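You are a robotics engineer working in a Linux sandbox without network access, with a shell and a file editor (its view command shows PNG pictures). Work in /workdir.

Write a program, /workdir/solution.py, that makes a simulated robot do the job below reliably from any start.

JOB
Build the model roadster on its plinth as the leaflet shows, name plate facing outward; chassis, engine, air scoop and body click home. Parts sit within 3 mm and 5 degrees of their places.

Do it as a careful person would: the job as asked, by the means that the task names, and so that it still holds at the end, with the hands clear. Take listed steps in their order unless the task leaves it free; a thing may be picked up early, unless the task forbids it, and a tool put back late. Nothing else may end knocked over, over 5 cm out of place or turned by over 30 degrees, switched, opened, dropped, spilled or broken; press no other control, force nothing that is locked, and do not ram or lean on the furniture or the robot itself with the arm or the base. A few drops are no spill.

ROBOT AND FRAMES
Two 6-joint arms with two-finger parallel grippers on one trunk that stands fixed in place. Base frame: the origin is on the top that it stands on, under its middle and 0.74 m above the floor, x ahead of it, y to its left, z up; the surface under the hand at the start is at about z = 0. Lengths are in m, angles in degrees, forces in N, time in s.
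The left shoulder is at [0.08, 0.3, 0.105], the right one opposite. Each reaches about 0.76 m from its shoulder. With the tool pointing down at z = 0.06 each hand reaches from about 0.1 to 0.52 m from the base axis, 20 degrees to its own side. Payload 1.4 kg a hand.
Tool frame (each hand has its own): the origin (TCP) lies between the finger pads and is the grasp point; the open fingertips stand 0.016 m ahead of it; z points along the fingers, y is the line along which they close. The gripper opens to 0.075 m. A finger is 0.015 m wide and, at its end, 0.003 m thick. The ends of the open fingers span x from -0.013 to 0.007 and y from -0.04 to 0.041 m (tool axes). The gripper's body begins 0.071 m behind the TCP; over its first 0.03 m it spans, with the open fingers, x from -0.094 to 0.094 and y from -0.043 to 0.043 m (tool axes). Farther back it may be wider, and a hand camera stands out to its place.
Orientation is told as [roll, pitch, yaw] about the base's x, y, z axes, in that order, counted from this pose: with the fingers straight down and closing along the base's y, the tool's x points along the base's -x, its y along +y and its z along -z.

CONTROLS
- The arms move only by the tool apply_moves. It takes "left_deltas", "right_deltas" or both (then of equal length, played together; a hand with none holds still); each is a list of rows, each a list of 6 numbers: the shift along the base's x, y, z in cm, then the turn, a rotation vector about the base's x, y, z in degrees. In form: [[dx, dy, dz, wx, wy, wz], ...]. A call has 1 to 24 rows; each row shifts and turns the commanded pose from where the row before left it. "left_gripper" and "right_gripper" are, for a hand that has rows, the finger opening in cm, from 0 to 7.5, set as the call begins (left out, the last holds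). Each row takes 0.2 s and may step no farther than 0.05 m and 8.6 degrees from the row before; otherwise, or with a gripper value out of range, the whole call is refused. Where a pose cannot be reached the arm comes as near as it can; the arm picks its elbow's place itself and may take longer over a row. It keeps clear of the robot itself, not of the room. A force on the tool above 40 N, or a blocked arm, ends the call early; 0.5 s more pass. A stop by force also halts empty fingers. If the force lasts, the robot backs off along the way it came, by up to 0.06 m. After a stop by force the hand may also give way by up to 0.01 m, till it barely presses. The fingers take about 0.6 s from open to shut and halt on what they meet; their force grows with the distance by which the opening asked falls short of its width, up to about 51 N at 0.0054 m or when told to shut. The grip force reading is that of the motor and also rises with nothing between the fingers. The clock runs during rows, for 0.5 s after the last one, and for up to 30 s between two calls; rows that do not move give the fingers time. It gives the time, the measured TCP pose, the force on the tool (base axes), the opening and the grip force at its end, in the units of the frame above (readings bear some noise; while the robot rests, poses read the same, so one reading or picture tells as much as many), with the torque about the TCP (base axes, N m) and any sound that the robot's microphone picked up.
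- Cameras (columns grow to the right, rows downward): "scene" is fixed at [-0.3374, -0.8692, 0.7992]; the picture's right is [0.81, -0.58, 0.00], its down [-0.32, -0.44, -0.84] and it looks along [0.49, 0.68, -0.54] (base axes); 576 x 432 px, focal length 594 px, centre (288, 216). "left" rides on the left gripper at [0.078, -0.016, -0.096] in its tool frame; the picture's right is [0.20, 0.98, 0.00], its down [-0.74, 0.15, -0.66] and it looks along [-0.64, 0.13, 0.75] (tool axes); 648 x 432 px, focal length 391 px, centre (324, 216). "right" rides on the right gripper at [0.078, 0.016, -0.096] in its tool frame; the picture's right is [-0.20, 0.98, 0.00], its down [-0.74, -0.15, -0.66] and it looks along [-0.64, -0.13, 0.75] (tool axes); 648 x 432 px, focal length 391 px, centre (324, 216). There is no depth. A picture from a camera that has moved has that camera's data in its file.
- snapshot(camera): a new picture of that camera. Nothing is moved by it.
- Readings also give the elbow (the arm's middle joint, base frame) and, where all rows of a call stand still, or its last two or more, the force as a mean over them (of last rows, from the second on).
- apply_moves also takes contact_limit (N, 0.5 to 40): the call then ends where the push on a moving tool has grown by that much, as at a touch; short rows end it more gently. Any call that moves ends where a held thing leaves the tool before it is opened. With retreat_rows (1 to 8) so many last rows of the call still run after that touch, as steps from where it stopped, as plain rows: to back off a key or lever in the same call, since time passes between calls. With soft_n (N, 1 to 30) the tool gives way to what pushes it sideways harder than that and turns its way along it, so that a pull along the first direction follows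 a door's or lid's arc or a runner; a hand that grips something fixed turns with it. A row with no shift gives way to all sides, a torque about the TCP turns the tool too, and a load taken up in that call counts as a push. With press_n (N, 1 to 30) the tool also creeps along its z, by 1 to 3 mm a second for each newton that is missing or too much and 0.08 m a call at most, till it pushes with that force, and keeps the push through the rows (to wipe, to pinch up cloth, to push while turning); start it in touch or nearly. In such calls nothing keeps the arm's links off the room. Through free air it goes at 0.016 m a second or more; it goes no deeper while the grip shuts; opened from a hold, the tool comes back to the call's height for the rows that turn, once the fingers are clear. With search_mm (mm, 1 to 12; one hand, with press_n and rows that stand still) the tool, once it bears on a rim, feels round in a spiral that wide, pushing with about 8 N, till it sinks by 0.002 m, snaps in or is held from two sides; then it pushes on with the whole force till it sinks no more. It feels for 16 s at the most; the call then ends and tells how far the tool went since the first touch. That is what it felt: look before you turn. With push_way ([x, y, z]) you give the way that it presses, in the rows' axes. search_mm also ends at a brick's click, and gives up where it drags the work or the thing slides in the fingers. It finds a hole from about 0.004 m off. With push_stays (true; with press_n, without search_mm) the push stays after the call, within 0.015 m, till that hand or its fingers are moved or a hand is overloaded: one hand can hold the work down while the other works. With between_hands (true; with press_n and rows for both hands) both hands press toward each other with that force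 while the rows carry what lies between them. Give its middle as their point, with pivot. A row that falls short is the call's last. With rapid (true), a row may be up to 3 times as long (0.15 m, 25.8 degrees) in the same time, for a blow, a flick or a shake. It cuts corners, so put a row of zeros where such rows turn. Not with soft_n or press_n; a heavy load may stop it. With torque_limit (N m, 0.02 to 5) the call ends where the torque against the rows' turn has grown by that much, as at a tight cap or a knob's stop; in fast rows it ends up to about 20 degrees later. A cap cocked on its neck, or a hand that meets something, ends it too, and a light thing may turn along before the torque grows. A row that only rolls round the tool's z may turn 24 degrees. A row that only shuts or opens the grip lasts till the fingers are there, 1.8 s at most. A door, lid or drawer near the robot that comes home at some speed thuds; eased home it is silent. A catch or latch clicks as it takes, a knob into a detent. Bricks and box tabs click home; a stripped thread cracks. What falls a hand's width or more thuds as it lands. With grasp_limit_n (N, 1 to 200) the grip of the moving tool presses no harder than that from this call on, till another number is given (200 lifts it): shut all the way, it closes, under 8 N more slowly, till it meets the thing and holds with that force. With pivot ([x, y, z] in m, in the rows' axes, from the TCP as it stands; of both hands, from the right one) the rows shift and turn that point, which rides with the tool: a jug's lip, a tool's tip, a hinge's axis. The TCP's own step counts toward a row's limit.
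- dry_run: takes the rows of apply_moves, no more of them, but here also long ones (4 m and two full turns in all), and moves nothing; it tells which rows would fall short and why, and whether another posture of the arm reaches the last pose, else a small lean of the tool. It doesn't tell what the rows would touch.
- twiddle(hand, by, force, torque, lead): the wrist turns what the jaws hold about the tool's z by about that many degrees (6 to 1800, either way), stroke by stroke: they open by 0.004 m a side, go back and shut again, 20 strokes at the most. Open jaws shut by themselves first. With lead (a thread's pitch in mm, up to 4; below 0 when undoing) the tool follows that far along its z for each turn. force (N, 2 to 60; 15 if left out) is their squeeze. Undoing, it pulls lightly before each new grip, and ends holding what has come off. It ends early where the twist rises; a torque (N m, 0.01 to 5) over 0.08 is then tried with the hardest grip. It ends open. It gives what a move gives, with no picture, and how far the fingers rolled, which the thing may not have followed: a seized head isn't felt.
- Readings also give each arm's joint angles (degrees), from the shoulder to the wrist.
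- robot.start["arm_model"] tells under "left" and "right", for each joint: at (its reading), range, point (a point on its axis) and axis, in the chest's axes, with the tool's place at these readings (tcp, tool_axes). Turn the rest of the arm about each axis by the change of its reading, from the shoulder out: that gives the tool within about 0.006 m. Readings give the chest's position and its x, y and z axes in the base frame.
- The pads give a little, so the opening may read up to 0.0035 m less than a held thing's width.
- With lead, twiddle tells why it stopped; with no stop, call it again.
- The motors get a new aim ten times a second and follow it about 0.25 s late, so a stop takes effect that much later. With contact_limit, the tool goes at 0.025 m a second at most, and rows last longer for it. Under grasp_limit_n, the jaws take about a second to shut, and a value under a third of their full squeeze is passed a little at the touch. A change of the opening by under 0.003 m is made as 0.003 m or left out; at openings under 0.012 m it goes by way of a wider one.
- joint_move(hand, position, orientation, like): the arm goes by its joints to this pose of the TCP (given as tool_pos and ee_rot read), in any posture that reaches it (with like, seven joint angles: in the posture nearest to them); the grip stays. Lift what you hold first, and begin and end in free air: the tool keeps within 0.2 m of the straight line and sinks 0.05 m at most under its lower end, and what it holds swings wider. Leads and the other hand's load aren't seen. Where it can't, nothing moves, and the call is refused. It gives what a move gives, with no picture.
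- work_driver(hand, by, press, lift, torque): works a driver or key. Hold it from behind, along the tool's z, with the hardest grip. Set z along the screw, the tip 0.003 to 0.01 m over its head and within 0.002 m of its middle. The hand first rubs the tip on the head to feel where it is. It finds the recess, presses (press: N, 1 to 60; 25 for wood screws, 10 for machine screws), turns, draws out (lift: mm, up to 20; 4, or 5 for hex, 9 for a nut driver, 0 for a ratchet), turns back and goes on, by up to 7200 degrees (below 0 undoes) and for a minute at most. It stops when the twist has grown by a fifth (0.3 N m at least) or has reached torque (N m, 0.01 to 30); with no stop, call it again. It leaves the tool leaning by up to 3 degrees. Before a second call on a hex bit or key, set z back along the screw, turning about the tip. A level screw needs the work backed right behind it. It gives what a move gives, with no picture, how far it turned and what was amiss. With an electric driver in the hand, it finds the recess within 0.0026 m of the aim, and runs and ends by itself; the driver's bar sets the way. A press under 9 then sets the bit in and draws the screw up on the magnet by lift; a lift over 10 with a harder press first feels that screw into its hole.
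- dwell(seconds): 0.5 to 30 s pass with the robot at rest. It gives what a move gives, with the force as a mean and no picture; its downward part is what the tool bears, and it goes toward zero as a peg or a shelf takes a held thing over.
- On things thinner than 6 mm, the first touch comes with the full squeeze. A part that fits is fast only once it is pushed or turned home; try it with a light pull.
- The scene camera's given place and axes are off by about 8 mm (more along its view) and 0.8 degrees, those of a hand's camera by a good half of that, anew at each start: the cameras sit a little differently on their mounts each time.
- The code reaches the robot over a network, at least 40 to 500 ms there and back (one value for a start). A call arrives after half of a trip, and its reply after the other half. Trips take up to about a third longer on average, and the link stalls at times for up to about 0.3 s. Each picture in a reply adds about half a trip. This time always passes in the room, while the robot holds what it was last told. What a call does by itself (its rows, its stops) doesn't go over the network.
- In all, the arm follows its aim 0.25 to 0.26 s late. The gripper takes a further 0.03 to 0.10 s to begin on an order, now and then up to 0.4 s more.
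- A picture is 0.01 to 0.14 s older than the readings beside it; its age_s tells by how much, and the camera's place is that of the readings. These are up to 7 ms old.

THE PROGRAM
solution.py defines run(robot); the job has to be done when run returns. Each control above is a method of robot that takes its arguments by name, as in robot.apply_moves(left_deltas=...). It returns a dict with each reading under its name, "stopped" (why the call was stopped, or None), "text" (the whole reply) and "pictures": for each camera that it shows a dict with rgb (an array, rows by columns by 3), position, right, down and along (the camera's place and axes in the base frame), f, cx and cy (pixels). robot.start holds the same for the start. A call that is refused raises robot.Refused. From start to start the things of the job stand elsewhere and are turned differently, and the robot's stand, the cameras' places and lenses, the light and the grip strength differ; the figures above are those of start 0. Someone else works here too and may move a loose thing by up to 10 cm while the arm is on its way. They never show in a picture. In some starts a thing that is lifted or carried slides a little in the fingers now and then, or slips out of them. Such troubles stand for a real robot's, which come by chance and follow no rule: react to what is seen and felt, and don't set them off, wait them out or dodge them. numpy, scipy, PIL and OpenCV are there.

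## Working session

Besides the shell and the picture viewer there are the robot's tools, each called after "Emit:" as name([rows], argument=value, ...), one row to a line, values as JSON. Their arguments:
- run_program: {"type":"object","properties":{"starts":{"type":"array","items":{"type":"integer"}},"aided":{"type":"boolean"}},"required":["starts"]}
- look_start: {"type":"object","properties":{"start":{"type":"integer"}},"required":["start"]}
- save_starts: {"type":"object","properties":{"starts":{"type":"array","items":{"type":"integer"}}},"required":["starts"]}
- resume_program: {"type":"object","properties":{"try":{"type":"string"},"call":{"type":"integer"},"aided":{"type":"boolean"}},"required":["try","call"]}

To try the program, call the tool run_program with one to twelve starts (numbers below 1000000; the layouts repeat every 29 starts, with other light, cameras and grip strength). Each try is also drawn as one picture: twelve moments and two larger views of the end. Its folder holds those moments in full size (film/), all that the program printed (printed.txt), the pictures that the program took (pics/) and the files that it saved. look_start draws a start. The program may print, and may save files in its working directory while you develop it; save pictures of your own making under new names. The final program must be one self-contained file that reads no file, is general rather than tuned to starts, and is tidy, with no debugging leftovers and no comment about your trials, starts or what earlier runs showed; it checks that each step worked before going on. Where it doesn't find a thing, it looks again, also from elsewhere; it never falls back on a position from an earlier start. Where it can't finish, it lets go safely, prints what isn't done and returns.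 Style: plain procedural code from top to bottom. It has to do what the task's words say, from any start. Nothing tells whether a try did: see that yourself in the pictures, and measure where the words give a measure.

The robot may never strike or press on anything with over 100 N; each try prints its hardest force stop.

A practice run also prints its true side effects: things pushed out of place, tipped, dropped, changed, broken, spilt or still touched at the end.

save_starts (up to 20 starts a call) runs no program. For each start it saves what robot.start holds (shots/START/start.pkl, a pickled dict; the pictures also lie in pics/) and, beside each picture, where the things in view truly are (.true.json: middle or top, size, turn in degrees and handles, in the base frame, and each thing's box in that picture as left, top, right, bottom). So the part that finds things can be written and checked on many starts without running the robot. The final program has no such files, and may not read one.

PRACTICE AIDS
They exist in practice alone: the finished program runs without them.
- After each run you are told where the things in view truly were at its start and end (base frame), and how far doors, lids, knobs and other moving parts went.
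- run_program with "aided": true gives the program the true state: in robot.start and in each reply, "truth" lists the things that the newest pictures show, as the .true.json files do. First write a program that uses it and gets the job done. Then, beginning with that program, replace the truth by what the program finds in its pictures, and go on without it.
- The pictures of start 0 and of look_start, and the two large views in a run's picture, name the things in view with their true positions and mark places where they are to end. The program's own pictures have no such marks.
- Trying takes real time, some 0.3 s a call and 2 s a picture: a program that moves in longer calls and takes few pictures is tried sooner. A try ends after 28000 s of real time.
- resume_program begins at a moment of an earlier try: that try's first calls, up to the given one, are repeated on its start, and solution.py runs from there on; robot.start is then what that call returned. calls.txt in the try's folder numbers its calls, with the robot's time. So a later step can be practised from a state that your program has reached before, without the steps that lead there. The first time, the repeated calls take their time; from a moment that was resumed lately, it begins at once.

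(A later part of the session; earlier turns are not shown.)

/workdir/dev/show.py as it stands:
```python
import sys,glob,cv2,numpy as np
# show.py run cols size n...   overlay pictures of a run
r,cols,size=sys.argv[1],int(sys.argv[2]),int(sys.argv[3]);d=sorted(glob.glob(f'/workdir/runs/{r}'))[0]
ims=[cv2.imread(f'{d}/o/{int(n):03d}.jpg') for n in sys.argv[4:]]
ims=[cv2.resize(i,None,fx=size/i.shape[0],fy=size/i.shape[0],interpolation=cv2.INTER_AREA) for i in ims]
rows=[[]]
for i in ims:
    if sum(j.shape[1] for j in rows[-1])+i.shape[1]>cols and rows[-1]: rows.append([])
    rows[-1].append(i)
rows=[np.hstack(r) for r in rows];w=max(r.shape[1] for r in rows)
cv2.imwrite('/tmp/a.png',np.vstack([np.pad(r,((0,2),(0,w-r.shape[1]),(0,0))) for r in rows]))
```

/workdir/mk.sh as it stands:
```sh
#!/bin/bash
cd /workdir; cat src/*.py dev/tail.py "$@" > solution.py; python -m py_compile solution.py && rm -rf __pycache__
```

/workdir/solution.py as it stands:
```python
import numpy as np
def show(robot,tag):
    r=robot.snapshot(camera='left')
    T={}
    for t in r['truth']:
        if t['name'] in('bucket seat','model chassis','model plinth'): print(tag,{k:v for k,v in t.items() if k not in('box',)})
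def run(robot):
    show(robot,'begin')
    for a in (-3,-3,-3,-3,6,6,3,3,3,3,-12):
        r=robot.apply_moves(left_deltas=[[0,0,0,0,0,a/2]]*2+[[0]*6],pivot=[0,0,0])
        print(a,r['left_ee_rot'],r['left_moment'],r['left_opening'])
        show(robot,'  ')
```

```bash
cd /workdir && grep -v "plinth\|chassis" runs/036_start124/printed.txt | sed -E "s/'size'[^]]*\], //; s/'name': //" | cut -c1-150; ./mk.sh
```

```text
begin {'bucket seat', 'centre': [0.42, 0.062, 0.064], 'yaw': -176.0, 'tilt': 3, 'foot_top_z': [0.047, 0.08]}
-3 [0.8, -12.7, -90.0] [0.01, 0.03, -0.01] 0.0059
   {'bucket seat', 'centre': [0.42, 0.062, 0.064], 'yaw': -178.0, 'tilt': 3, 'foot_top_z': [0.047, 0.08]}
-3 [0.9, -12.8, -92.5] [-0.07, -0.02, 0.13] 0.0059
   {'bucket seat', 'centre': [0.42, 0.062, 0.064], 'yaw': 179.0, 'tilt': 3, 'foot_top_z': [0.047, 0.08]}
-3 [1.0, -12.9, -94.8] [-0.07, -0.06, 0.2] 0.0059
   {'bucket seat', 'centre': [0.181, -0.164, 0.016], 'yaw': -139.0, 'tilt': 0, 'foot_top_z': [0.0, 0.032]}
   {'bucket seat', 'centre': [0.42, 0.061, 0.064], 'yaw': 177.0, 'tilt': 2, 'foot_top_z': [0.047, 0.08]}
-3 [0.9, -13.1, -97.1] [-0.06, -0.03, 0.43] 0.0059
   {'bucket seat', 'centre': [0.181, -0.164, 0.016], 'yaw': -139.0, 'tilt': 0, 'foot_top_z': [0.0, 0.032]}
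   {'bucket seat', 'centre': [0.42, 0.061, 0.064], 'yaw': 175.0, 'tilt': 2, 'foot_top_z': [0.047, 0.08]}
6 [0.9, -12.9, -93.2] [-0.01, 0.04, 0.07] 0.0059
   {'bucket seat', 'centre': [0.42, 0.062, 0.064], 'yaw': 179.0, 'tilt': 3, 'foot_top_z': [0.047, 0.08]}
6 [0.7, -12.7, -87.8] [-0.03, 0.09, -0.02] 0.0059
   {'bucket seat', 'centre': [0.42, 0.062, 0.064], 'yaw': -176.0, 'tilt': 3, 'foot_top_z': [0.047, 0.08]}
3 [0.7, -12.4, -84.8] [0.0, 0.04, -0.02] 0.0059
   {'bucket seat', 'centre': [0.42, 0.062, 0.064], 'yaw': -173.0, 'tilt': 3, 'foot_top_z': [0.047, 0.08]}
3 [0.7, -12.4, -82.5] [-0.03, 0.1, -0.1] 0.0059
   {'bucket seat', 'centre': [0.42, 0.062, 0.064], 'yaw': -171.0, 'tilt': 3, 'foot_top_z': [0.047, 0.08]}
3 [0.8, -12.4, -80.1] [0.01, 0.03, -0.28] 0.0059
   {'bucket seat', 'centre': [0.42, 0.062, 0.064], 'yaw': -169.0, 'tilt': 3, 'foot_top_z': [0.047, 0.08]}
3 [0.8, -12.3, -78.2] [-0.05, 0.05, -0.45] 0.0059
   {'bucket seat', 'centre': [0.42, 0.062, 0.064], 'yaw': -167.0, 'tilt': 3, 'foot_top_z': [0.047, 0.08]}
-12 [0.8, -12.9, -87.1] [-0.04, -0.03, -0.02] 0.0059
   {'bucket seat', 'centre': [0.42, 0.062, 0.063], 'yaw': -176.0, 'tilt': 2, 'foot_top_z': [0.047, 0.08]}
```

```bash
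cd /workdir && awk '/inspect name plate/{f=1} /DONE name/{print; exit} f' runs/032_start123/log.txt | cut -c1-190
```

```text
[586 239s] inspect name plate #136 [ 470. -239.   18.] yaw -90 up [-0.03, -0.07, 1.0] [(1.45, 0), (1.22, 179), (1.19, 179), (0.91, 179)] 2.2
[586 242s] PLAN name plate right ('lay-by', (array([ 467., -239.,   19.]), 'yaw', 88, 'up', [0.0, 0.0, 1.0])) width 4 tilt 4 0
[590 243s]   refit name plate #137 0.57 [-1.3  0.7 -0.   0.3  0.8 -2.4]
[595 243s]   gripped 3.0 of 4.0 [0.4 0.  1.3 0.1 0.2 0. ]
[602 243s]   refit coach board #138 0.61 [ 2.   0.5  0.3 -0.  -0.3  0.4]
[606 245s]   refit coach board #139 0.76 [ 2.9  0.  -0.8  0.1  0.2  0.4]
[606 245s]   load2 #140 0.76 [-1.  -0.3 -2.3 -0.2 -2.2 -0.3]
[608 245s]   hover [-0.4  0.3  9.8  0.1  0.  -0.1]
[610 245s]   down 3 0 [-0.3  0.2 -0.1  0.   0.1 -0.1] 3.0
[611 245s]   down 6 0 [-0.6  0.5 -0.4  0.2  0.  -0.1] 3.0
[612 245s]   down 1 0 [-0.9  0.3 -0.2  0.1  0.2 -0.1] 3.0
[613 245s]   refit coach board #141 0.62 [-0.4  0.1 -0.3  0.1  0.1  0. ]
[615 246s]   refit coach board #142 0.74 [ 1.9 -0.5 -0.4 -0.1  0.1  0.1]
[615 247s]   load2 #143 0.68 [ 0.2  0.1 -0.3 -0.2  0.   0.2]
[616 248s]   down 6 0 [-0.2  0.   0.4  0.   0.2 -0.2] 3.0
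[617 248s]   down 1 0 [ 0.   0.1  1.   0.   0.1 -0.2] 3.0
[633 253s] inspect name plate #144 [ 470. -239.   19.] yaw -91 up [-0.0, -0.0, -1.0] [(1.34, 0), (1.34, 0), (1.32, 179), (1.05, 179)] 2.4
[641 260s] inspect name plate #145 [ 469. -239.   20.] yaw 89 up [0.0, -0.0, 1.0] [(1.57, 0), (1.47, 179), (1.47, 179), (1.33, 179)] 3.7
[641 261s] PLAN name plate right final width 54 tilt 22 22
[643 261s]   refit name plate #146 0.67 [ 0.9  0.3 -0.1 -0.2 -0.8 -0.2]
[649 261s]   gripped 53.0 of 54.0 [ 0.  -0.1  0.4 -0.1 -0.1  0.1]
[652 261s]   load #147 0.73 [-0.5 -0.2 -0.   0.2  0.6 -0.2]
[654 262s]   load #148 0.78 [-0.  -0.  -0.  -0.  -0.6  0.1]
[654 263s]   refit plinth #149 0.53 [ 0.4 -0.2  0.1 -0.1  0.  -0.2]
[657 264s]   load #150 0.49 [-0.   0.   0.   0.  -1.1 -0.1]
[657 265s]   refit plinth #151 0.43 [-2.4  0.2  0.7  0.2 -0.   0.5]
[661 265s]   load #152 0.72 [ 0.1  0.  -0.1  0.   2.8  0.1]
[661 266s]   refit coach board #153 0.6 [-0.1 -0.4  0.1 -0.2  0.3  0.2]
[664 266s]   hover [ 0.  -0.5  8.8 -0.   0.  -0.1]
[666 266s]   down 3 0 [-0.9 -0.2  0.9 -0.   0.3 -0. ] 53.0
[667 266s]   down 6 0 [-1.2 -0.2  0.5 -0.   0.2 -0. ] 53.0
[668 266s]   down 1 0 [-0.7 -0.1  0.7  0.   0.1 -0. ] 53.0
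[709 278s] survey [('chass', 384, 350), ('coach', 392, -187), ('plint', 315, 73), ('leafl', 622, 119), ('name ', 469, -237)]
[719 283s] inspect name plate #154 [ 470. -238.   18.] yaw 89 up [0.0, -0.0, 1.0] [(1.33, 0), (1.32, 179), (1.12, 176), (1.06, 179)] 2.5
[727 289s] inspect name plate #155 [ 468. -238.   20.] yaw 89 up [0.0, -0.01, 1.0] [(1.55, 0), (1.43, 179), (1.3, 179), (1.23, 179)] 3.7
[727 290s] PLAN name plate right final width 54 tilt 30 29
[729 291s]   refit name plate #156 0.67 [ 0.3  0.3 -0.1 -0.1  0.1  0.3]
[734 291s]   gripped 53.0 of 54.0 [-0.4  0.5 -1.1 -0.2 -0.2 -0. ]
[737 291s]   load #157 0.72 [-0.3 -0.3 -0.   0.3  1.6  0. ]
[741 292s]   load #158 0.51 [-0.  -0.  -0.   0.  -1.8  0. ]
[741 294s]   refit plinth #159 0.45 [-0.6 -0.4 -0.  -0.2  0.2  0.1]
[743 294s]   load #160 0.37 [-2.9  0.4  0.  -0.1  5.5 -0.1]
[743 295s]   refit plinth #161 0.5 [-1.  -0.9  0.6 -0.2  0.2  0.4]
[745 298s]   refit plinth #162 0.72 [ 0.6  1.   0.3  0.4 -0.8 -0.6]
[745 298s]   load2 #163 0.84 [ 2.2 -0.  -0.9 -0.3  1.2 -0. ]
[748 298s]   hover [-0.3  0.3 10.3 -0.   0.1  0. ]
[750 298s]   down 3 0 [ 3.2  4.   8.   0.  -0.1 -0.1] 53.0
[751 298s]   down 1 0 [ 2.9  3.5  8.7 -0.  -0.1 -0.1] 53.0
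[754 299s]   load #164 0.45 [-1.   0.  -0.  -0.5  0.1  0.5]
[754 300s]   refit plinth #165 0.49 [-0.3  0.1  0.2 -0.   0.1 -0. ]
[756 302s]   refit plinth #166 0.73 [ 1.4  1.  -0.   0.6 -0.9 -0.5]
[756 302s]   load2 #167 0.81 [ 1.5 -0.1  0.   0.1 -0.8 -0.2]
[759 303s]   hover [ 0.7 -0.  11.1 -0.1 -0.2 -0. ]
[761 303s]   down 3 0 [ 0.5  0.6  6.9  0.1 -0.1 -0. ] 53.0
[762 303s]   down 3 5 [ 0.1 -1.4  1.1 -0.5  0.5 -0.1] 53.0
[763 303s]   down 6 0 [-0.3 -2.  -0.2 -0.4  0.4 -0.1] 53.0
[764 303s]   down 1 0 [ 0.1 -1.3  0.3  0.1  0.  -0.1] 53.0
[770 305s]   refit plinth #168 0.53 [ 0.5  0.4  0.2  0.4 -0.3 -0.4]
[770 305s]   check #169 [0.0, 0.3, 0.0, 0.0, 0.0, 0.0] [ 1.  -0.9  7.7 -0.3 -3.1  2.4]
[773 307s]   refit plinth #170 0.71 [ 0.8  0.2 -0.4 -0.1 -0.2 -0.4]
[773 308s]   check #171 [0.89, 0.61, 0.63, 0.88, 0.79, 0.89] [-0.2 -0.5  0.8 -1.4  0.1  0.6]
[773 308s] DONE name plate
```

```bash
cd /workdir && grep -H "refit plinth" runs/029*/log.txt runs/03*/log.txt | sed -E 's/runs.(.*).log.txt.*#([0-9]+) ([0-9.]+) .*/\3 \1 \2/' | sort -n | awk '$1<0.49' | tr '\n' ';'; echo; grep -c "refit plinth" runs/032_start123/log.txt; cd dev; python show.py 032_start123 1500 420 150 151 159 160
```

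```text
0.11 032_start145 9;0.12 032_start145 5;0.12 032_start145 7;0.31 029_start93 145;0.43 032_start123 151;0.45 032_start123 159;
64
```

View /tmp/a.png

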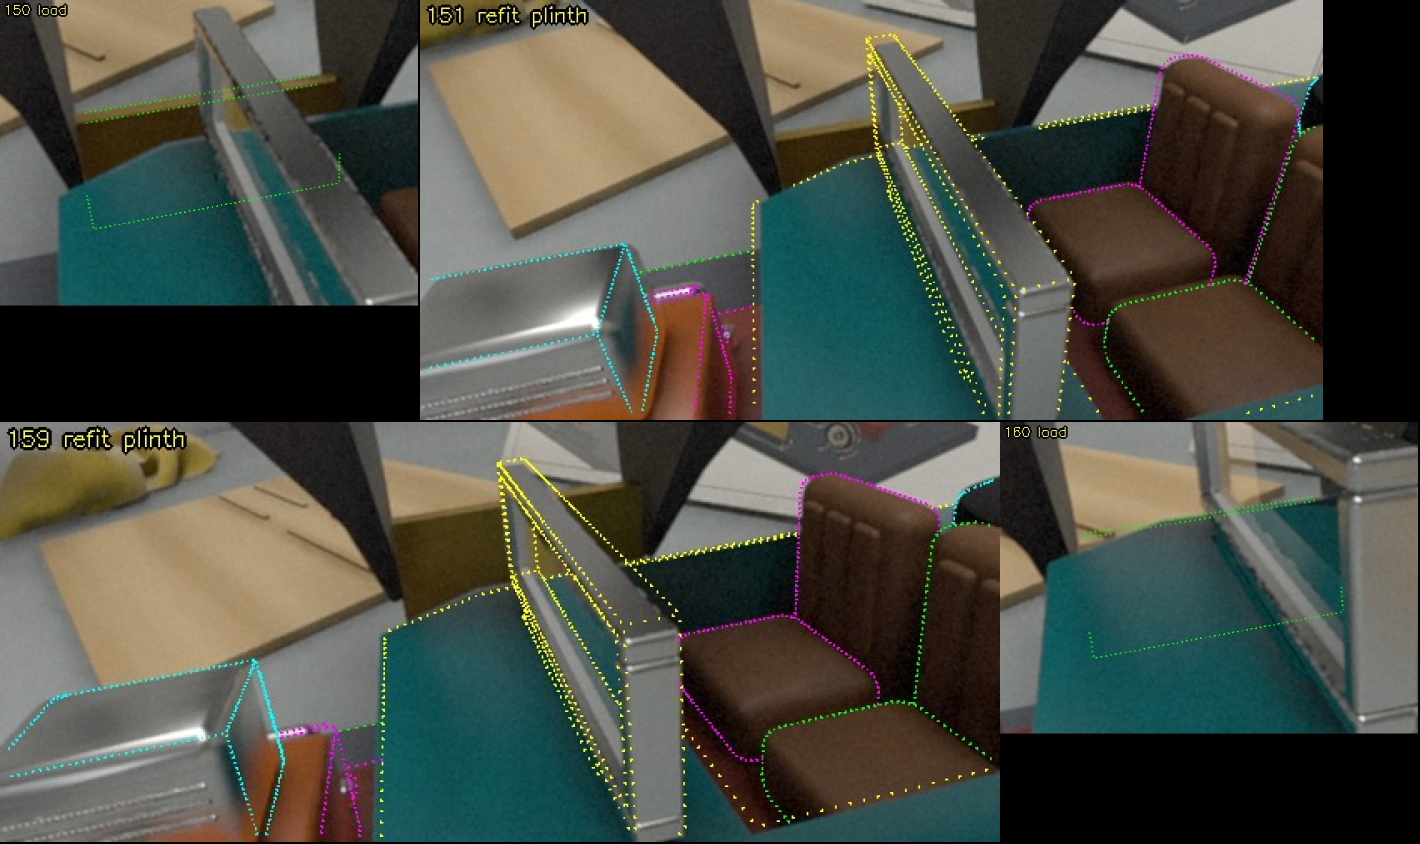

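```bash
cd /workdir && cat src/10_geom.py src/30_fit.py
```

```text
import cv2
import numpy as np
from scipy.linalg import block_diag
from scipy.sparse.csgraph import dijkstra
from scipy.spatial import ConvexHull
from scipy.spatial.distance import cdist
from scipy.spatial.transform import Rotation

MM = 0.001
DEG = np.pi / 180
UP = np.array([0.0, 0.0, 1.0])

# Paints against the table's grey, in logarithms: a run of (red/green, green/blue), its spread, a range of lightness.
PAINTS = {"table": ([(0, 0)], 0.015, (-0.9, 0.4)),
          "wood": ([(0.2, 0.28), (0.26, 0.44)], 0.025, (-0.6, 0.35)),
          "slate": ([(-0.01, -0.07), (-0.012, -0.095)], 0.015, (-1.4, -0.05)),
          "paper": ([(0.048, 0.032)], 0.015, (0, 0.6)),
          "red": ([(0.35, 0.02), (0.75, 0.13), (0.95, 0.27)], 0.05, (-1.8, -0.35)),
          "orange": ([(0.4, 0.15), (0.68, 0.45), (0.85, 0.95)], 0.06, (-1.2, 0.1)),
          "brown": ([(0.33, 0.2), (0.47, 0.42), (0.56, 0.7)], 0.045, (-1.7, -0.35)),
          "gold": ([(0.3, 0.7), (0.42, 1.1), (0.45, 1.5)], 0.06, (-0.8, 0.5)),
          "teal": ([(-0.15, 0), (-0.6, -0.03), (-1.5, -0.08)], 0.06, (-1.4, 0)),
          "black": ([(0.02, 0), (0.15, 0.12)], 0.05, (-2.7, -1.15)),
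          "cream": ([(0.06, 0.09), (0.08, 0.14), (0.16, 0.24)], 0.025, (-0.7, 0.8)),
          "chrome": ([(0.02, 0.015), (0.12, 0.13)], 0.03, (-0.9, 0.9)),
          "grille": ([(0.02, 0), (0.2, 0.3)], 0.07, (-2.2, -0.2)),
          "dark": ([(0, 0), (0.6, 0.3)], 0.3, (-2.8, -1.4)),
          "any": ([(0, 0)], 9, (-3, 1))}


# ---------------------------------------------------------------- poses

def unit(v):
    v = np.asarray(v, float)
    return v / np.maximum(np.linalg.norm(v, axis=-1, keepdims=True), 1e-12)


def turn(vector):
    """Rotation matrix of a rotation vector."""
    return cv2.Rodrigues(np.asarray(vector, float))[0]


def turn_of(R):
    """Rotation vector of a rotation matrix."""
    return cv2.Rodrigues(np.ascontiguousarray(R))[0].ravel()


def spin(axis, angles):
    """Rotation matrices about a coordinate axis."""
    i, j = (axis + 1) % 3, (axis + 2) % 3
    R = np.zeros(np.shape(angles) + (3, 3))
    R[..., axis, axis] = 1
    R[..., i, i] = R[..., j, j] = np.cos(angles)
    R[..., j, i] = np.sin(angles)
    R[..., i, j] = -R[..., j, i]
    return R


def pose(R=np.eye(3), p=(0, 0, 0)):
    T = np.zeros(np.broadcast_shapes(np.shape(R)[:-2], np.shape(p)[:-1]) + (4, 4))
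    T[..., :3, :3], T[..., :3, 3], T[..., 3, 3] = R, p, 1
    return T


def inv(T):
    return np.linalg.inv(T)


def carry(T, points):
    return np.asarray(points) @ T[:3, :3].T + T[:3, 3]


def carry_each(poses, points):
    """Points carried by each of many poses."""
    moved = np.asarray(points) @ poses[..., :3, :3].swapaxes(-1, -2)
    return moved + (poses[..., :3, 3] if np.ndim(points) == 1 else poses[..., None, :3, 3])


def shifted(T, by):
    return pose(T[..., :3, :3], T[..., :3, 3] + by)


def nudged(T, step):
    """T shifted by step[:3] and turned about its own origin by step[3:], both in the outer frame's axes."""
    return pose(turn(step[3:]) @ T[:3, :3], T[:3, 3] + step[:3])


def between(A, B):
    """The step that nudges A into B."""
    return np.r_[B[:3, 3] - A[:3, 3], turn_of(B[:3, :3] @ A[:3, :3].T)]


def apart(A, B):
    """Distance and angle between two poses."""
    step = between(A, B)
    return np.linalg.norm(step[:3]), np.linalg.norm(step[3:])


def heading(T):
    return np.arctan2(T[1, 0], T[0, 0])


# ---------------------------------------------------------------- shapes (sizes in mm)

def block(x, y, z, chamfer=0.0):
    """Corners of a box, its top edges chamfered."""
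    c = chamfer
    corners = [(a, b, h) for a in x for b in y for h in (z[0], z[1] - c)]
    if c:
        corners += [(a, b, z[1]) for a in (x[0] + c, x[1] - c) for b in (y[0] + c, y[1] - c)]
    return np.array(corners, float)


def rounded(corners, radius):
    """A convex shape grown by a radius all round."""
    ways = unit([(a, b, c) for a in (-1, 0, 1) for b in (-1, 0, 1) for c in (-1, 0, 1) if a or b or c])
    return (np.asarray(corners, float)[:, None] + radius * ways).reshape(-1, 3)


def cushion(x, y, z, radius):
    """A box with all its edges rounded."""
    return rounded(block(*[(a + radius, b - radius) for a, b in (x, y, z)]), radius)


def lathe(profile, axis, at=(0, 0, 0), sides=16):
    """A turned shape; the profile lists (place along the axis, radius)."""
    a = (np.arange(sides) + 0.5) * 2 * np.pi / sides
    grow = 2 / (1 + np.cos(np.pi / sides))
    rings = [np.c_[np.full(sides, h), grow * r * np.cos(a), grow * r * np.sin(a)] for h, r in profile]
    return np.roll(np.vstack(rings), axis, axis=1) + at


def both(half):
    return (-half, half)


def around(middle, half):
    return (middle - half, middle + half)


def facets(points):
    """Planes of a convex hull, and its edges as (corner, corner, plane, plane)."""
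    hull = ConvexHull(points)
    scaled = hull.equations * [1, 1, 1, 50]
    same = (np.abs(scaled[:, None] - scaled).max(2) < 1e-4).argmax(1)
    kept, index = np.unique(same, return_inverse=True)
    edges = [(*np.delete(hull.simplices[i], k), index[i], index[j])
             for i, others in enumerate(hull.neighbors) for k, j in enumerate(others) if index[i] < index[j]]
    return hull.equations[kept], np.array(edges), hull


def depth_in(model, points):
    """How far each point lies outside each piece (negative inside)."""
    return np.maximum.reduceat(points @ model["planes"][:, :3].T + model["planes"][:, 3], model["first"], axis=1)


def build(pieces, spacing=1.0):
    """Model of convex pieces, each (corners, paint, kind); kind is sharp, smooth, hole or mark.

    It holds the pieces' planes, points along their edges and painted spots on their faces.
    """
    rng = np.random.default_rng(0)
    planes, first, lines, spots = [], [], [], []
    for k, (corners, paint, kind) in enumerate(pieces):
        corners = corners * MM
        eq, edges, hull = facets(corners)
        first.append(sum(map(len, planes)))
        planes.append(eq)
        for a, b, f, g in edges:
            way = corners[b] - corners[a]
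            share = np.linalg.norm(way) / (spacing * MM)
            count = max(1, round(share))
            crease = kind != "smooth" and eq[f, :3] @ eq[g, :3] < 0.8
            for t in (np.arange(count) + 0.5) / count:
                lines.append([*(corners[a] + t * way), *unit(way), *eq[f, :3], *eq[g, :3], crease, share / count, k])
        corner = corners[hull.simplices]
        area = np.linalg.norm(np.cross(corner[:, 1] - corner[:, 0], corner[:, 2] - corner[:, 0]), axis=1) / 2
        count = int(area.sum() / (1.6 * spacing * MM) ** 2) + 1
        face = np.searchsorted(np.cumsum(area) / area.sum(), (np.arange(count) + 0.5) / count)
        where = np.einsum("ij,ijk->ik", rng.dirichlet([1, 1, 1], count), corner[face])
        spots.append(np.c_[where, hull.equations[face, :3] * (-1 if kind == "hole" else 1), np.full(count, k)])
    lines, spots = np.array(lines), np.vstack(spots)
    hole = np.array([kind == "hole" for _, _, kind in pieces])
    model = {"planes": np.vstack(planes).astype(np.float32), "first": np.array(first), "hole": hole,
             "paints": np.array([list(PAINTS).index(paint) for _, paint, _ in pieces]),
             "solids": [corners * MM for corners, _, kind in pieces if kind != "hole"]}

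    def exposed(points, piece, slack):
        depth = depth_in(model, points)
        depth[np.arange(len(points)), piece] = 1
        solid, void = depth[:, ~hole].min(1), depth[:, hole].min(1, initial=1)
        return np.where(hole[piece], solid < 0.3 * MM, solid > slack) & (void > slack)

    piece = lines[:, 14].astype(int)
    seamless = np.array([kind == "smooth" for _, _, kind in pieces])[piece]
    lines = lines[exposed(lines[:, :3], piece, np.where(seamless, 0.05 * MM, -0.05 * MM))]
    spots = rng.permutation(spots[exposed(spots[:, :3], spots[:, 6].astype(int), 0.02 * MM)])
    corners = np.vstack(model["solids"])
    middle = (corners.min(0) + corners.max(0)) / 2
    model.update(edge=lines[:, :3], way=lines[:, 3:6], left=lines[:, 6:9], right=lines[:, 9:12],
                 crease=lines[:, 12] > 0, length=lines[:, 13] * spacing * MM, piece=lines[:, 14].astype(int),
                 spot=spots[:, :3], normal=spots[:, 3:6], paint=model["paints"][spots[:, 6].astype(int)],
                 corners=corners[ConvexHull(corners).vertices], middle=middle, half=np.ptp(corners, axis=0) / 2,
                 radius=np.linalg.norm(corners - middle, axis=1).max())
    return model


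def hidden_by(model, T, points, eye):
    """Which points the model at pose T hides from the eye."""
    back = inv(T)
    points, eye = carry(back, points), carry(back, eye)
    way = unit(eye - points)
    near = np.linalg.norm(np.cross(model["middle"] - points, way), axis=1) < model["radius"]
    hidden = np.zeros(len(points), bool)
    if not near.any():
        return hidden
    planes, first, hole = model["planes"], model["first"], model["hole"]
    grown = np.repeat(np.where(hole, 0.15 * MM, -0.12 * MM), np.diff(np.r_[first, len(planes)]))
    height = points[near].astype(np.float32) @ planes[:, :3].T + (planes[:, 3] - grown).astype(np.float32)
    slope = way[near].astype(np.float32) @ planes[:, :3].T
    slope[np.abs(slope) < 1e-7] = 1e-7
    t = -height / slope
    enter = np.maximum(np.maximum.reduceat(np.where(slope < 0, t, -1), first, axis=1), 0)
    leave = np.minimum.reduceat(np.where(slope > 0, t, 9), first, axis=1)
    blocked = (leave > enter)[:, ~hole]
    for k in np.flatnonzero(hole):
        blocked &= ~((enter[:, [k]] <= enter[:, ~hole]) & (leave[:, [k]] >= leave[:, ~hole]))
    hidden[near] = blocked.any(1)
    return hidden


# ---------------------------------------------------------------- fitting shapes to pictures

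def lens(picture, points):
    """Columns, rows and depths of points."""
    points = np.asarray(points)
    R, eye = picture["pose"][:3, :3], picture["pose"][:3, 3]
    x, y, z = R.T.astype(points.dtype) @ points.reshape(-1, 3).T - (eye @ R).astype(points.dtype)[:, None]
    scale = float(picture["f"]) / np.maximum(z, 0.001)
    u, v = x * scale + float(picture["centre"][0]), y * scale + float(picture["centre"][1])
    return [a.reshape(points.shape[:-1]) for a in (u, v, z)]


def project(picture, points):
    """Pixels and depths of points."""
    u, v, depth = lens(picture, points)
    return np.stack([u, v], -1), depth


def sight(picture, pixels):
    """Directions of the rays through pixels."""
    flat = (np.asarray(pixels, float) - picture["centre"]) / picture["f"]
    return unit(np.concatenate([flat, np.ones_like(flat[..., :1])], -1) @ picture["pose"][:3, :3].T)


def pixel_of(picture, points):
    """Flat indices of the pixels of points, held within the picture."""
    u, v, _ = lens(picture, points)
    rows, columns = picture["free"].shape
    return (v + 0.5).clip(0, rows - 1).astype(np.int32) * columns + (u + 0.5).clip(0, columns - 1).astype(np.int32)


def in_view(picture, points):
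    """Which points fall inside the picture and beside the gripper."""
    return picture["free"].take(pixel_of(picture, points))


def unhidden(picture, points, things):
    seen = in_view(picture, points)
    for model, T in things:
        index = np.flatnonzero(seen)
        seen[index] = ~hidden_by(model, T, points[index], picture["pose"][:3, 3])
    return seen


def outline(picture, model, T, things, most=900):
    """Indices of the model's edge points that show in the picture."""
    to_eye = unit(carry(inv(T), picture["pose"][:3, 3]) - model["edge"])
    left, right = (to_eye * model["left"]).sum(1), (to_eye * model["right"]).sum(1)
    hollow = model["hole"][model["piece"]]
    shows = (left * right < 0) | model["crease"] & (hollow | (np.minimum(left, right) > 0.05))
    index = np.flatnonzero(shows & (np.abs((to_eye * model["way"]).sum(1)) < 0.97))
    index = index[in_view(picture, carry(T, model["edge"][index]))]
    index = index[np.linspace(0, len(index) - 1, min(most, len(index))).astype(int)]
    return index[unhidden(picture, carry(T, model["edge"][index]), things)]


def edge_profile(picture, points, ways, reach):
    """Edge strength across each edge point, with the offsets in pixels and the directions across."""
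    pixels, _ = project(picture, points)
    along = unit(project(picture, points + ways * MM)[0] - pixels)
    across = np.c_[-along[:, 1], along[:, 0]]
    offsets = np.arange(-reach - 1, reach + 1.1, 0.5, dtype=np.float32)
    grid = [np.float32(pixels[:, [k]]) + offsets * np.float32(across[:, [k]]) for k in (0, 1)]
    tone = sum(cv2.remap(picture["tone"], grid[0] + np.float32(s * along[:, [0]]), grid[1] + np.float32(s * along[:, [1]]),
                         cv2.INTER_LINEAR, borderMode=cv2.BORDER_REPLICATE).astype(np.float32) for s in (-0.8, 0.8))
    change = (tone[:, 2:] - tone[:, :-2]) / 512
    return np.sqrt(np.square(change) @ np.ones(3, np.float32)), offsets[1:-1], across, pixels


def match_edges(picture, points, ways, spread):
    """For each edge point the offset to the picture's edge nearby, and the weight of that match."""
    strength, offsets, across, pixels = edge_profile(picture, points, ways, int(2.5 * spread + 2))
    before, middle, after = strength[:, :-2], strength[:, 1:-1], strength[:, 2:]
    peak = (middle >= before) & (middle > after)
    place = offsets[1:-1] + 0.25 * (before - after) / np.minimum(before + after - 2 * middle, -1e-6)
    clear = np.maximum(middle - 1, 0)
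    likely = peak * clear / (clear + 4) * np.exp(-0.5 * (np.where(peak, place, 0) / spread) ** 2)
    likely = likely ** 2
    total = likely.sum(1)
    offset = (likely * np.where(peak, place, 0)).sum(1) / np.maximum(total, 1e-9)
    return offset, np.sqrt(likely.max(1)), across, pixels


def pixel_gain(picture, points, across):
    """Pixels moved across an edge for each metre that its point moves."""
    R = picture["pose"][:3, :3]
    local = (points - picture["pose"][:3, 3]) @ R
    gain = np.c_[across, -(across * local[:, :2]).sum(1) / local[:, 2]] * picture["f"] / local[:, [2]]
    return gain @ R.T


def belief(shift, angle):
    """Weights that hold a pose to within so many mm and degrees along and about the axes."""
    return np.diag(1 / np.r_[np.broadcast_to(shift, 3) * MM, np.broadcast_to(angle, 3) * DEG] ** 2)


def fit(group, T, pictures, others=(), weights=belief(20, 20), expected=None, spreads=(6, 3, 1.5, 1), most=900):
    """Lay a rigid group of (model, pose within the group) on the edges in the pictures.

    Returns the pose, the share of its edges that were found, and how firmly they hold it.
    """
    expected = T if expected is None else expected
    found, firmness = 0.0, np.zeros((6, 6))
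    for spread in spreads:
        things = [(model, T @ L) for model, L in group] + list(others)
        views = []
        for picture in pictures:
            picked = [(model, L, outline(picture, model, T @ L, things, most)) for model, L in group]
            points = np.vstack([carry(L, model["edge"][i]) for model, L, i in picked])
            ways = np.vstack([model["way"][i] @ L[:3, :3].T for model, L, i in picked])
            if len(points) > 5:
                views.append((picture, points, ways))
        if not views:
            return T, 0.0, firmness
        for _ in range(4):
            firmness, pull, matched = np.zeros((6, 6)), np.zeros(6), []
            for picture, local, ways in views:
                points = carry(T, local)
                offset, weight, across, _ = match_edges(picture, points, ways @ T[:3, :3].T, spread)
                gain = pixel_gain(picture, points, across)
                J = np.c_[gain, np.cross(points - T[:3, 3], gain)]
                matched.append(weight)
                weight = weight / (4 + spread ** 2)
                firmness += J.T @ (J * weight[:, None])
                pull += J.T @ (weight * offset)
            step = np.linalg.solve(firmness + weights, 1.3 * pull + weights @ between(T, expected))
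            T = nudged(T, step)
            found = np.concatenate(matched).mean()
            if np.abs(step[:3]).max() < 0.02 * MM * spread and np.abs(step[3:]).max() < 0.05 * DEG * spread:
                break
    return T, found, firmness
```

```bash
cd /workdir && cat src/40_arm.py src/50_see.py
```

```text
# ---------------------------------------------------------------- the arms' geometry

SIDES = {"left": 1, "right": -1}
DOWNWARD = np.diag([-1.0, 1.0, -1.0])
LINKS = ((2, (0.02, 0, 0)), (1, (0, 0, 0.264)), (1, (0.245, 0, 0.06)), (1, (0, 0, -0.074)), (0, (0, 0, 0)),
         (2, (-0.044, 0, -0.1663)))
MASSES = np.array([0, 1.4, 1.0, 0.45, 0.4, 0.8])
LOWEST = np.radians([-148, -88, -66, -178, -88, -118])
HIGHEST = np.radians([148, 118, 85, -2, 88, 118])
STIFFNESS = np.array([80, 80, 80, 10, 10, 10.0])


def shoulder(side):
    return np.array([0.06, 0.3 * side, 0.105])


def links(side, angles):
    """Poses of the six links and of the tool."""
    T = np.zeros(angles.shape[:-1] + (7, 4, 4))
    T[..., 3, 3] = 1
    R, p = np.eye(3), shoulder(side)
    for k, (axis, length) in enumerate(LINKS):
        R = R @ spin(axis, angles[..., k])
        T[..., k, :3, :3], T[..., k, :3, 3] = R, p
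        p = p + R @ length
    T[..., 6, :3, :3], T[..., 6, :3, 3] = R @ DOWNWARD, p
    return T


def joint_axes(frames):
    return np.stack([frames[..., k, :3, axis] for k, (axis, _) in enumerate(LINKS)], -2)


def gravity_torques(frames):
    origins = frames[..., :3, 3]
    middles = (origins[..., :-1, :] + origins[..., 1:, :]) / 2
    mass = np.cumsum(MASSES[::-1])[::-1]
    moment = np.flip(np.cumsum(np.flip(middles * MASSES[:, None], -2), -2), -2) - origins[..., :-1, :] * mass[:, None]
    return (np.cross(moment, -9.81 * UP) * joint_axes(frames)).sum(-1)


def solve(side, T):
    """Joint angles for tool poses; nan where the arm is too short."""
    R = T[..., :3, :3]
    wrist = T[..., :3, 3] - R @ DOWNWARD @ LINKS[5][1] - shoulder(side)
    swing = np.arctan2(wrist[..., 1], wrist[..., 0])
    M = spin(2, -swing) @ R @ DOWNWARD
    pitch = np.arctan2(M[..., 0, 2], M[..., 2, 2])
    out = np.hypot(wrist[..., 0], wrist[..., 1]) - 0.02 + 0.074 * np.sin(pitch)
    high = wrist[..., 2] + 0.074 * np.cos(pitch)
    upper, fore = 0.264, np.hypot(0.245, 0.06)
    cosine = (out ** 2 + high ** 2 - upper ** 2 - fore ** 2) / (2 * upper * fore)
    bend = np.arccos(np.where(np.abs(cosine) < 1, cosine, np.nan))
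    lean = np.arctan2(out, high) - np.arctan2(fore * np.sin(bend), upper + fore * np.cos(bend))
    elbow = bend - np.arctan2(0.245, 0.06)
    return np.stack([swing, lean, elbow, pitch - lean - elbow, np.arcsin(np.clip(-M[..., 1, 2], -1, 1)),
                     np.arctan2(M[..., 1, 0], M[..., 1, 1])], -1)


def leeway(angles):
    """Degrees left to the nearest joint limit."""
    return np.nan_to_num(np.minimum(angles - LOWEST, HIGHEST - angles).min(-1) / DEG, nan=-99)


def offsets(arm, angles):
    """By how much the joints truly stand off their readings."""
    return arm["errors"][6:12] + arm["errors"][12:18] * gravity_torques(links(arm["side"], angles))


def mountings(arm):
    """The corrections at the foot of the arm and at its tool."""
    foot = pose(p=shoulder(arm["side"]))
    return nudged(foot, arm["errors"][:6]) @ inv(foot), nudged(np.eye(4), arm["errors"][18:])


def true_links(arm, angles):
    foot, tip = mountings(arm)
    frames = foot @ links(arm["side"], angles + offsets(arm, angles))
    frames[..., 6, :, :] = frames[..., 6, :, :] @ tip
    return frames


def tool_at(arm, angles):
    """Where the tool truly is at these joint readings."""
    return true_links(arm, angles)[..., 6, :, :]


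def angles_for(arm, T):
    """The joint readings that truly bring the tool to these poses."""
    foot, tip = mountings(arm)
    angles = solve(arm["side"], inv(foot) @ T @ inv(tip))
    return angles - offsets(arm, angles - arm["errors"][6:12])


def arm_balls(arm, angles):
    """Middles and radii of balls that fill the arm from the gripper's body back."""
    balls = [(6, (x, y, -0.08), 0.012) for x in (-0.084, -0.04, 0.0) for y in both(0.034)]
    balls += [(6, (0.081, -0.016 * arm["side"], -0.102), 0.02), (6, (0.04, -0.01 * arm["side"], -0.112), 0.018),
              (6, (-0.044, 0, -0.105), 0.034), (6, (-0.044, 0, -0.14), 0.034), (4, (0, 0, 0), 0.04),
              (3, (0.05, 0, -0.074), 0.04), (3, (0.04, 0, -0.02), 0.035), (3, (0, 0, 0), 0.045)]
    balls += [(2, (x, 0, 0.06), 0.04) for x in (0.06, 0.12, 0.18)] + [(1, (0, 0, z), 0.045) for z in (0.264, 0.2, 0.13, 0.065, 0)]
    link, place, radius = map(np.array, zip(*balls))
    frames = true_links(arm, angles)[..., link, :, :]
    return np.einsum("...kij,kj->...ki", frames[..., :3, :3], place) + frames[..., :3, 3], radius


def finger_skin():
    """Points all over one finger, closest together at its tip."""
    z, near, far, a, b = np.array(FINGER[::-1], float).T
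    points = []
    for level in (16, 13, 10, 6.5, 3, -1, -5, -10, -15, -21, -28, -36, -44, -52, -61, -70):
        x0, x1, t0, t1 = (np.interp(level, z, v) for v in (near, far, a, b))
        for t in np.linspace(0, 1, int((x0 - x1) / (4 + (16 - level) / 8)) + 2):
            points += [(x0 + t * (x1 - x0), y, level) for y in (0.035 * (16 - level), t0 + t * (t1 - t0))]
    return np.array(points) * MM


SKIN = finger_skin()


def finger_points(opening):
    """Points all over the two fingers, in the tool frame."""
    points = SKIN + (0, opening / 2, 0)
    return np.vstack([points, points * (1, -1, 1)])


def off_line(points, a, b):
    """Distance of points from the stretch between a and b."""
    way, reach = np.subtract(b, a), points - a
    t = ((reach * way).sum(-1) / (way * way).sum(-1)).clip(0, 1)
    return np.linalg.norm(reach - t[..., None] * way, axis=-1)


def whole_arm(arm, angles, opening):
    """Balls that fill the arm and its fingers."""
    middles, radii = arm_balls(arm, angles)
    fingers = carry_each(tool_at(arm, angles), finger_points(opening)[::7])
    return np.concatenate([middles, fingers], -2), np.r_[radii, np.full(fingers.shape[-2], 0.004)]


def own_room(arm, angles, opening):
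    """For each row of joint angles the gap between the hand and the robot's own upper arm, feet and mast."""
    middles, radii = whole_arm(arm, angles, opening)
    hand, hand_radii = np.delete(middles, slice(14, 22), 1), np.delete(radii, slice(14, 22))
    upper, foot = true_links(arm, angles)[:, None, 1:3, :3, 3], shoulder(arm["side"])
    spare = np.min([off_line(hand, foot * (1, 1, 0), foot) - 0.068,
                    off_line(hand, upper[..., 0, :], upper[..., 1, :]) - 0.055,
                    off_line(np.abs(hand), (0.06, 0.2, 0), (0.06, 0.4, 0)) - 0.055,
                    off_line(hand, (0, 0, 0), (0, 0, 0.03)) - 0.07], 0)
    return np.minimum((spare - hand_radii).min(1), (off_line(middles, (0, 0, 0), (0, 0, 0.8)) - radii - 0.043).min(1))


def jacobian(arm, angles, point):
    """How each joint moves and turns what the tool holds at this point."""
    frames = true_links(arm, angles)
    axes = joint_axes(frames)
    return np.c_[np.cross(axes, point - frames[:6, :3, 3]), axes].T


# ---------------------------------------------------------------- pictures and the arms' own errors

TONES = (np.sqrt(np.arange(256) / 255) * 255 * 256).astype(np.uint16)
EXPECTED_ERRORS = np.r_[[8 * MM] * 3, [0.7 * DEG] * 3, np.radians([1, 1, 1, 2.5, 2.5, 2.5]),
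                        np.radians([0.01, 0.1, 0.1, 0.5, 0.5, 0.01]), [1.5 * MM] * 3, [0.4 * DEG] * 3]
WOBBLE = np.diag(np.repeat([0.5 * MM, 0.15 * DEG], 3) ** 2)


def snap(arm):
    shot = arm["robot"].snapshot(camera=arm["hand"])["pictures"][arm["hand"]]
    follow_motors(arm, camera_pose(shot) @ inv(arm["read_mount"]))
    picture = {"arm": arm, "angles": arm["angles"], "opening": arm["opening"], "rgb": shot["rgb"], "f": shot["f"],
               "centre": np.array([shot["cx"], shot["cy"]]) - 0.5, "pose": tool_now(arm) @ arm["mount"],
               "tone": cv2.GaussianBlur(TONES[shot["rgb"]], (0, 0), 0.6)}
    picture["free"] = beside_gripper(picture)
    return picture


def fingers_at(tool, opening):
    return [(model, tool @ pose(p=(0, s * opening / 2, 0))) for s, model in FINGERS.items()]


def hand_of(arm):
    """Fingers and body of a gripper, as things that hide others."""
    return fingers_at(tool_now(arm), arm["opening"]) + [(PALM, tool_now(arm))]


def beside_gripper(picture):
    """Mask of the pixels that the camera's own gripper leaves free."""
    own = dict(picture, pose=picture["arm"]["mount"])
    mask = np.zeros(picture["rgb"].shape[:2], np.uint8)
    pieces = [carry(T, corners) for model, T in fingers_at(np.eye(4), picture["opening"]) for corners in model["solids"]]
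    for corners in pieces + [block((-93, 12), both(46), (-85, -69)) * MM]:
        cv2.fillConvexPoly(mask, cv2.convexHull(np.rint(project(own, corners)[0]).astype(np.int32)), 1)
    mask[[0, -1]] = mask[:, [0, -1]] = 1
    return cv2.dilate(mask, np.ones((7, 7), np.uint8)) == 0


def find_mount(arm, pictures):
    """Find how the camera sits on its gripper from the outline of the fingers."""
    free = np.zeros(pictures[0]["free"].shape, bool)
    free[3:300, 3:-3] = True
    tone = np.mean([picture["tone"] for picture in pictures], 0, dtype=np.float32)
    still = dict(pictures[0], pose=arm["read_mount"], free=free, tone=tone)
    fingers = fingers_at(np.eye(4), still["opening"])
    begins = [pose(p=arm["read_mount"][:3, :3] @ (x, y, z) * MM) for x in (-5, 0, 5) for y in (-5, 0, 5) for z in (-9, 0, 9)]
    fits = [fit(fingers, T, [still], (), belief(12, 0.5), np.eye(4), (8, 4, 2), 120) for T in begins]
    T = fit(fingers, max(fits, key=lambda f: f[1])[0], [still], (), belief(12, 0.5), np.eye(4), (1.5, 1, 1))[0]
    arm["mount"] = inv(T) @ arm["read_mount"]
    for picture in pictures:
        picture["free"] = beside_gripper(picture)
    place_cameras(pictures)


def place_cameras(pictures):
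    """Work out anew, from what is now known of the arms, where these pictures were taken from."""
    for picture in pictures:
        picture["pose"] = tool_at(picture["arm"], picture["angles"]) @ picture["arm"]["mount"]


def error_effects(arm, angles, point):
    """How each of the arm's errors moves and turns a thing at this point that the camera sees."""
    frames = true_links(arm, angles)

    def turning(axes, origins):
        return np.c_[np.cross(axes, point - origins), axes]

    def sliding(axes):
        return np.c_[axes, 0 * axes]

    joints, tool_axes = turning(joint_axes(frames), frames[:6, :3, 3]), frames[6, :3, :3].T
    sag = joints * gravity_torques(links(arm["side"], angles))[:, None]
    return np.vstack([sliding(np.eye(3)), turning(np.eye(3), shoulder(arm["side"])), joints, sag,
                      sliding(tool_axes), turning(tool_axes, frames[6, :3, 3])]).T


def sighting(picture, mark, T, firmness):
    """Record that a picture shows a landmark at pose T."""
    return {"arm": picture["arm"], "angles": picture["angles"], "mark": mark, "local": inv(picture["pose"]) @ T,
            "weights": firmness @ np.linalg.inv(np.eye(6) + WOBBLE @ firmness)}


def calibrate(arms, sightings):
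    """Adjust the arms' errors and the poses of the landmarks, which lie flat on the table, until all sightings agree."""
    marks = list({id(s["mark"]): s["mark"] for s in sightings}.values())
    first = {id(arm): 24 * k for k, arm in enumerate(arms)} | {id(mark): 48 + 6 * k for k, mark in enumerate(marks)}
    flat = belief((500, 500, 0.1), (0.03, 0.03, 90))
    for patience in (512, 64, 8, 1, 1, 1):
        H = block_diag(*[np.diag(EXPECTED_ERRORS ** -2)] * 2, *[flat] * len(marks))
        pull = H @ np.concatenate([USUAL_ERRORS - arm["errors"] for arm in arms]
                                  + [between(m["pose"], levelled(m["pose"])) for m in marks])
        for s in sightings:
            arm, mark = s["arm"], s["mark"]
            miss = between(tool_at(arm, s["angles"]) @ arm["mount"] @ s["local"], mark["pose"])
            weights = s["weights"] / (1 + miss @ s["weights"] @ miss / (15 * patience))
            J = np.c_[error_effects(arm, s["angles"], mark["pose"][:3, 3]), -np.eye(6)]
            index = np.r_[first[id(arm)] + np.arange(24), first[id(mark)] + np.arange(6)]
            H[np.ix_(index, index)] += J.T @ weights @ J
            pull[index] += J.T @ weights @ miss
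        step = np.linalg.solve(H, pull)
        for arm in arms:
            arm["errors"] = arm["errors"] + step[first[id(arm)]:][:24]
        for mark in marks:
            mark["pose"] = nudged(mark["pose"], step[first[id(mark)]:][:6])


def levelled(T, z=0.0):
    return pose(spin(2, heading(T)), (T[0, 3], T[1, 3], z))
```

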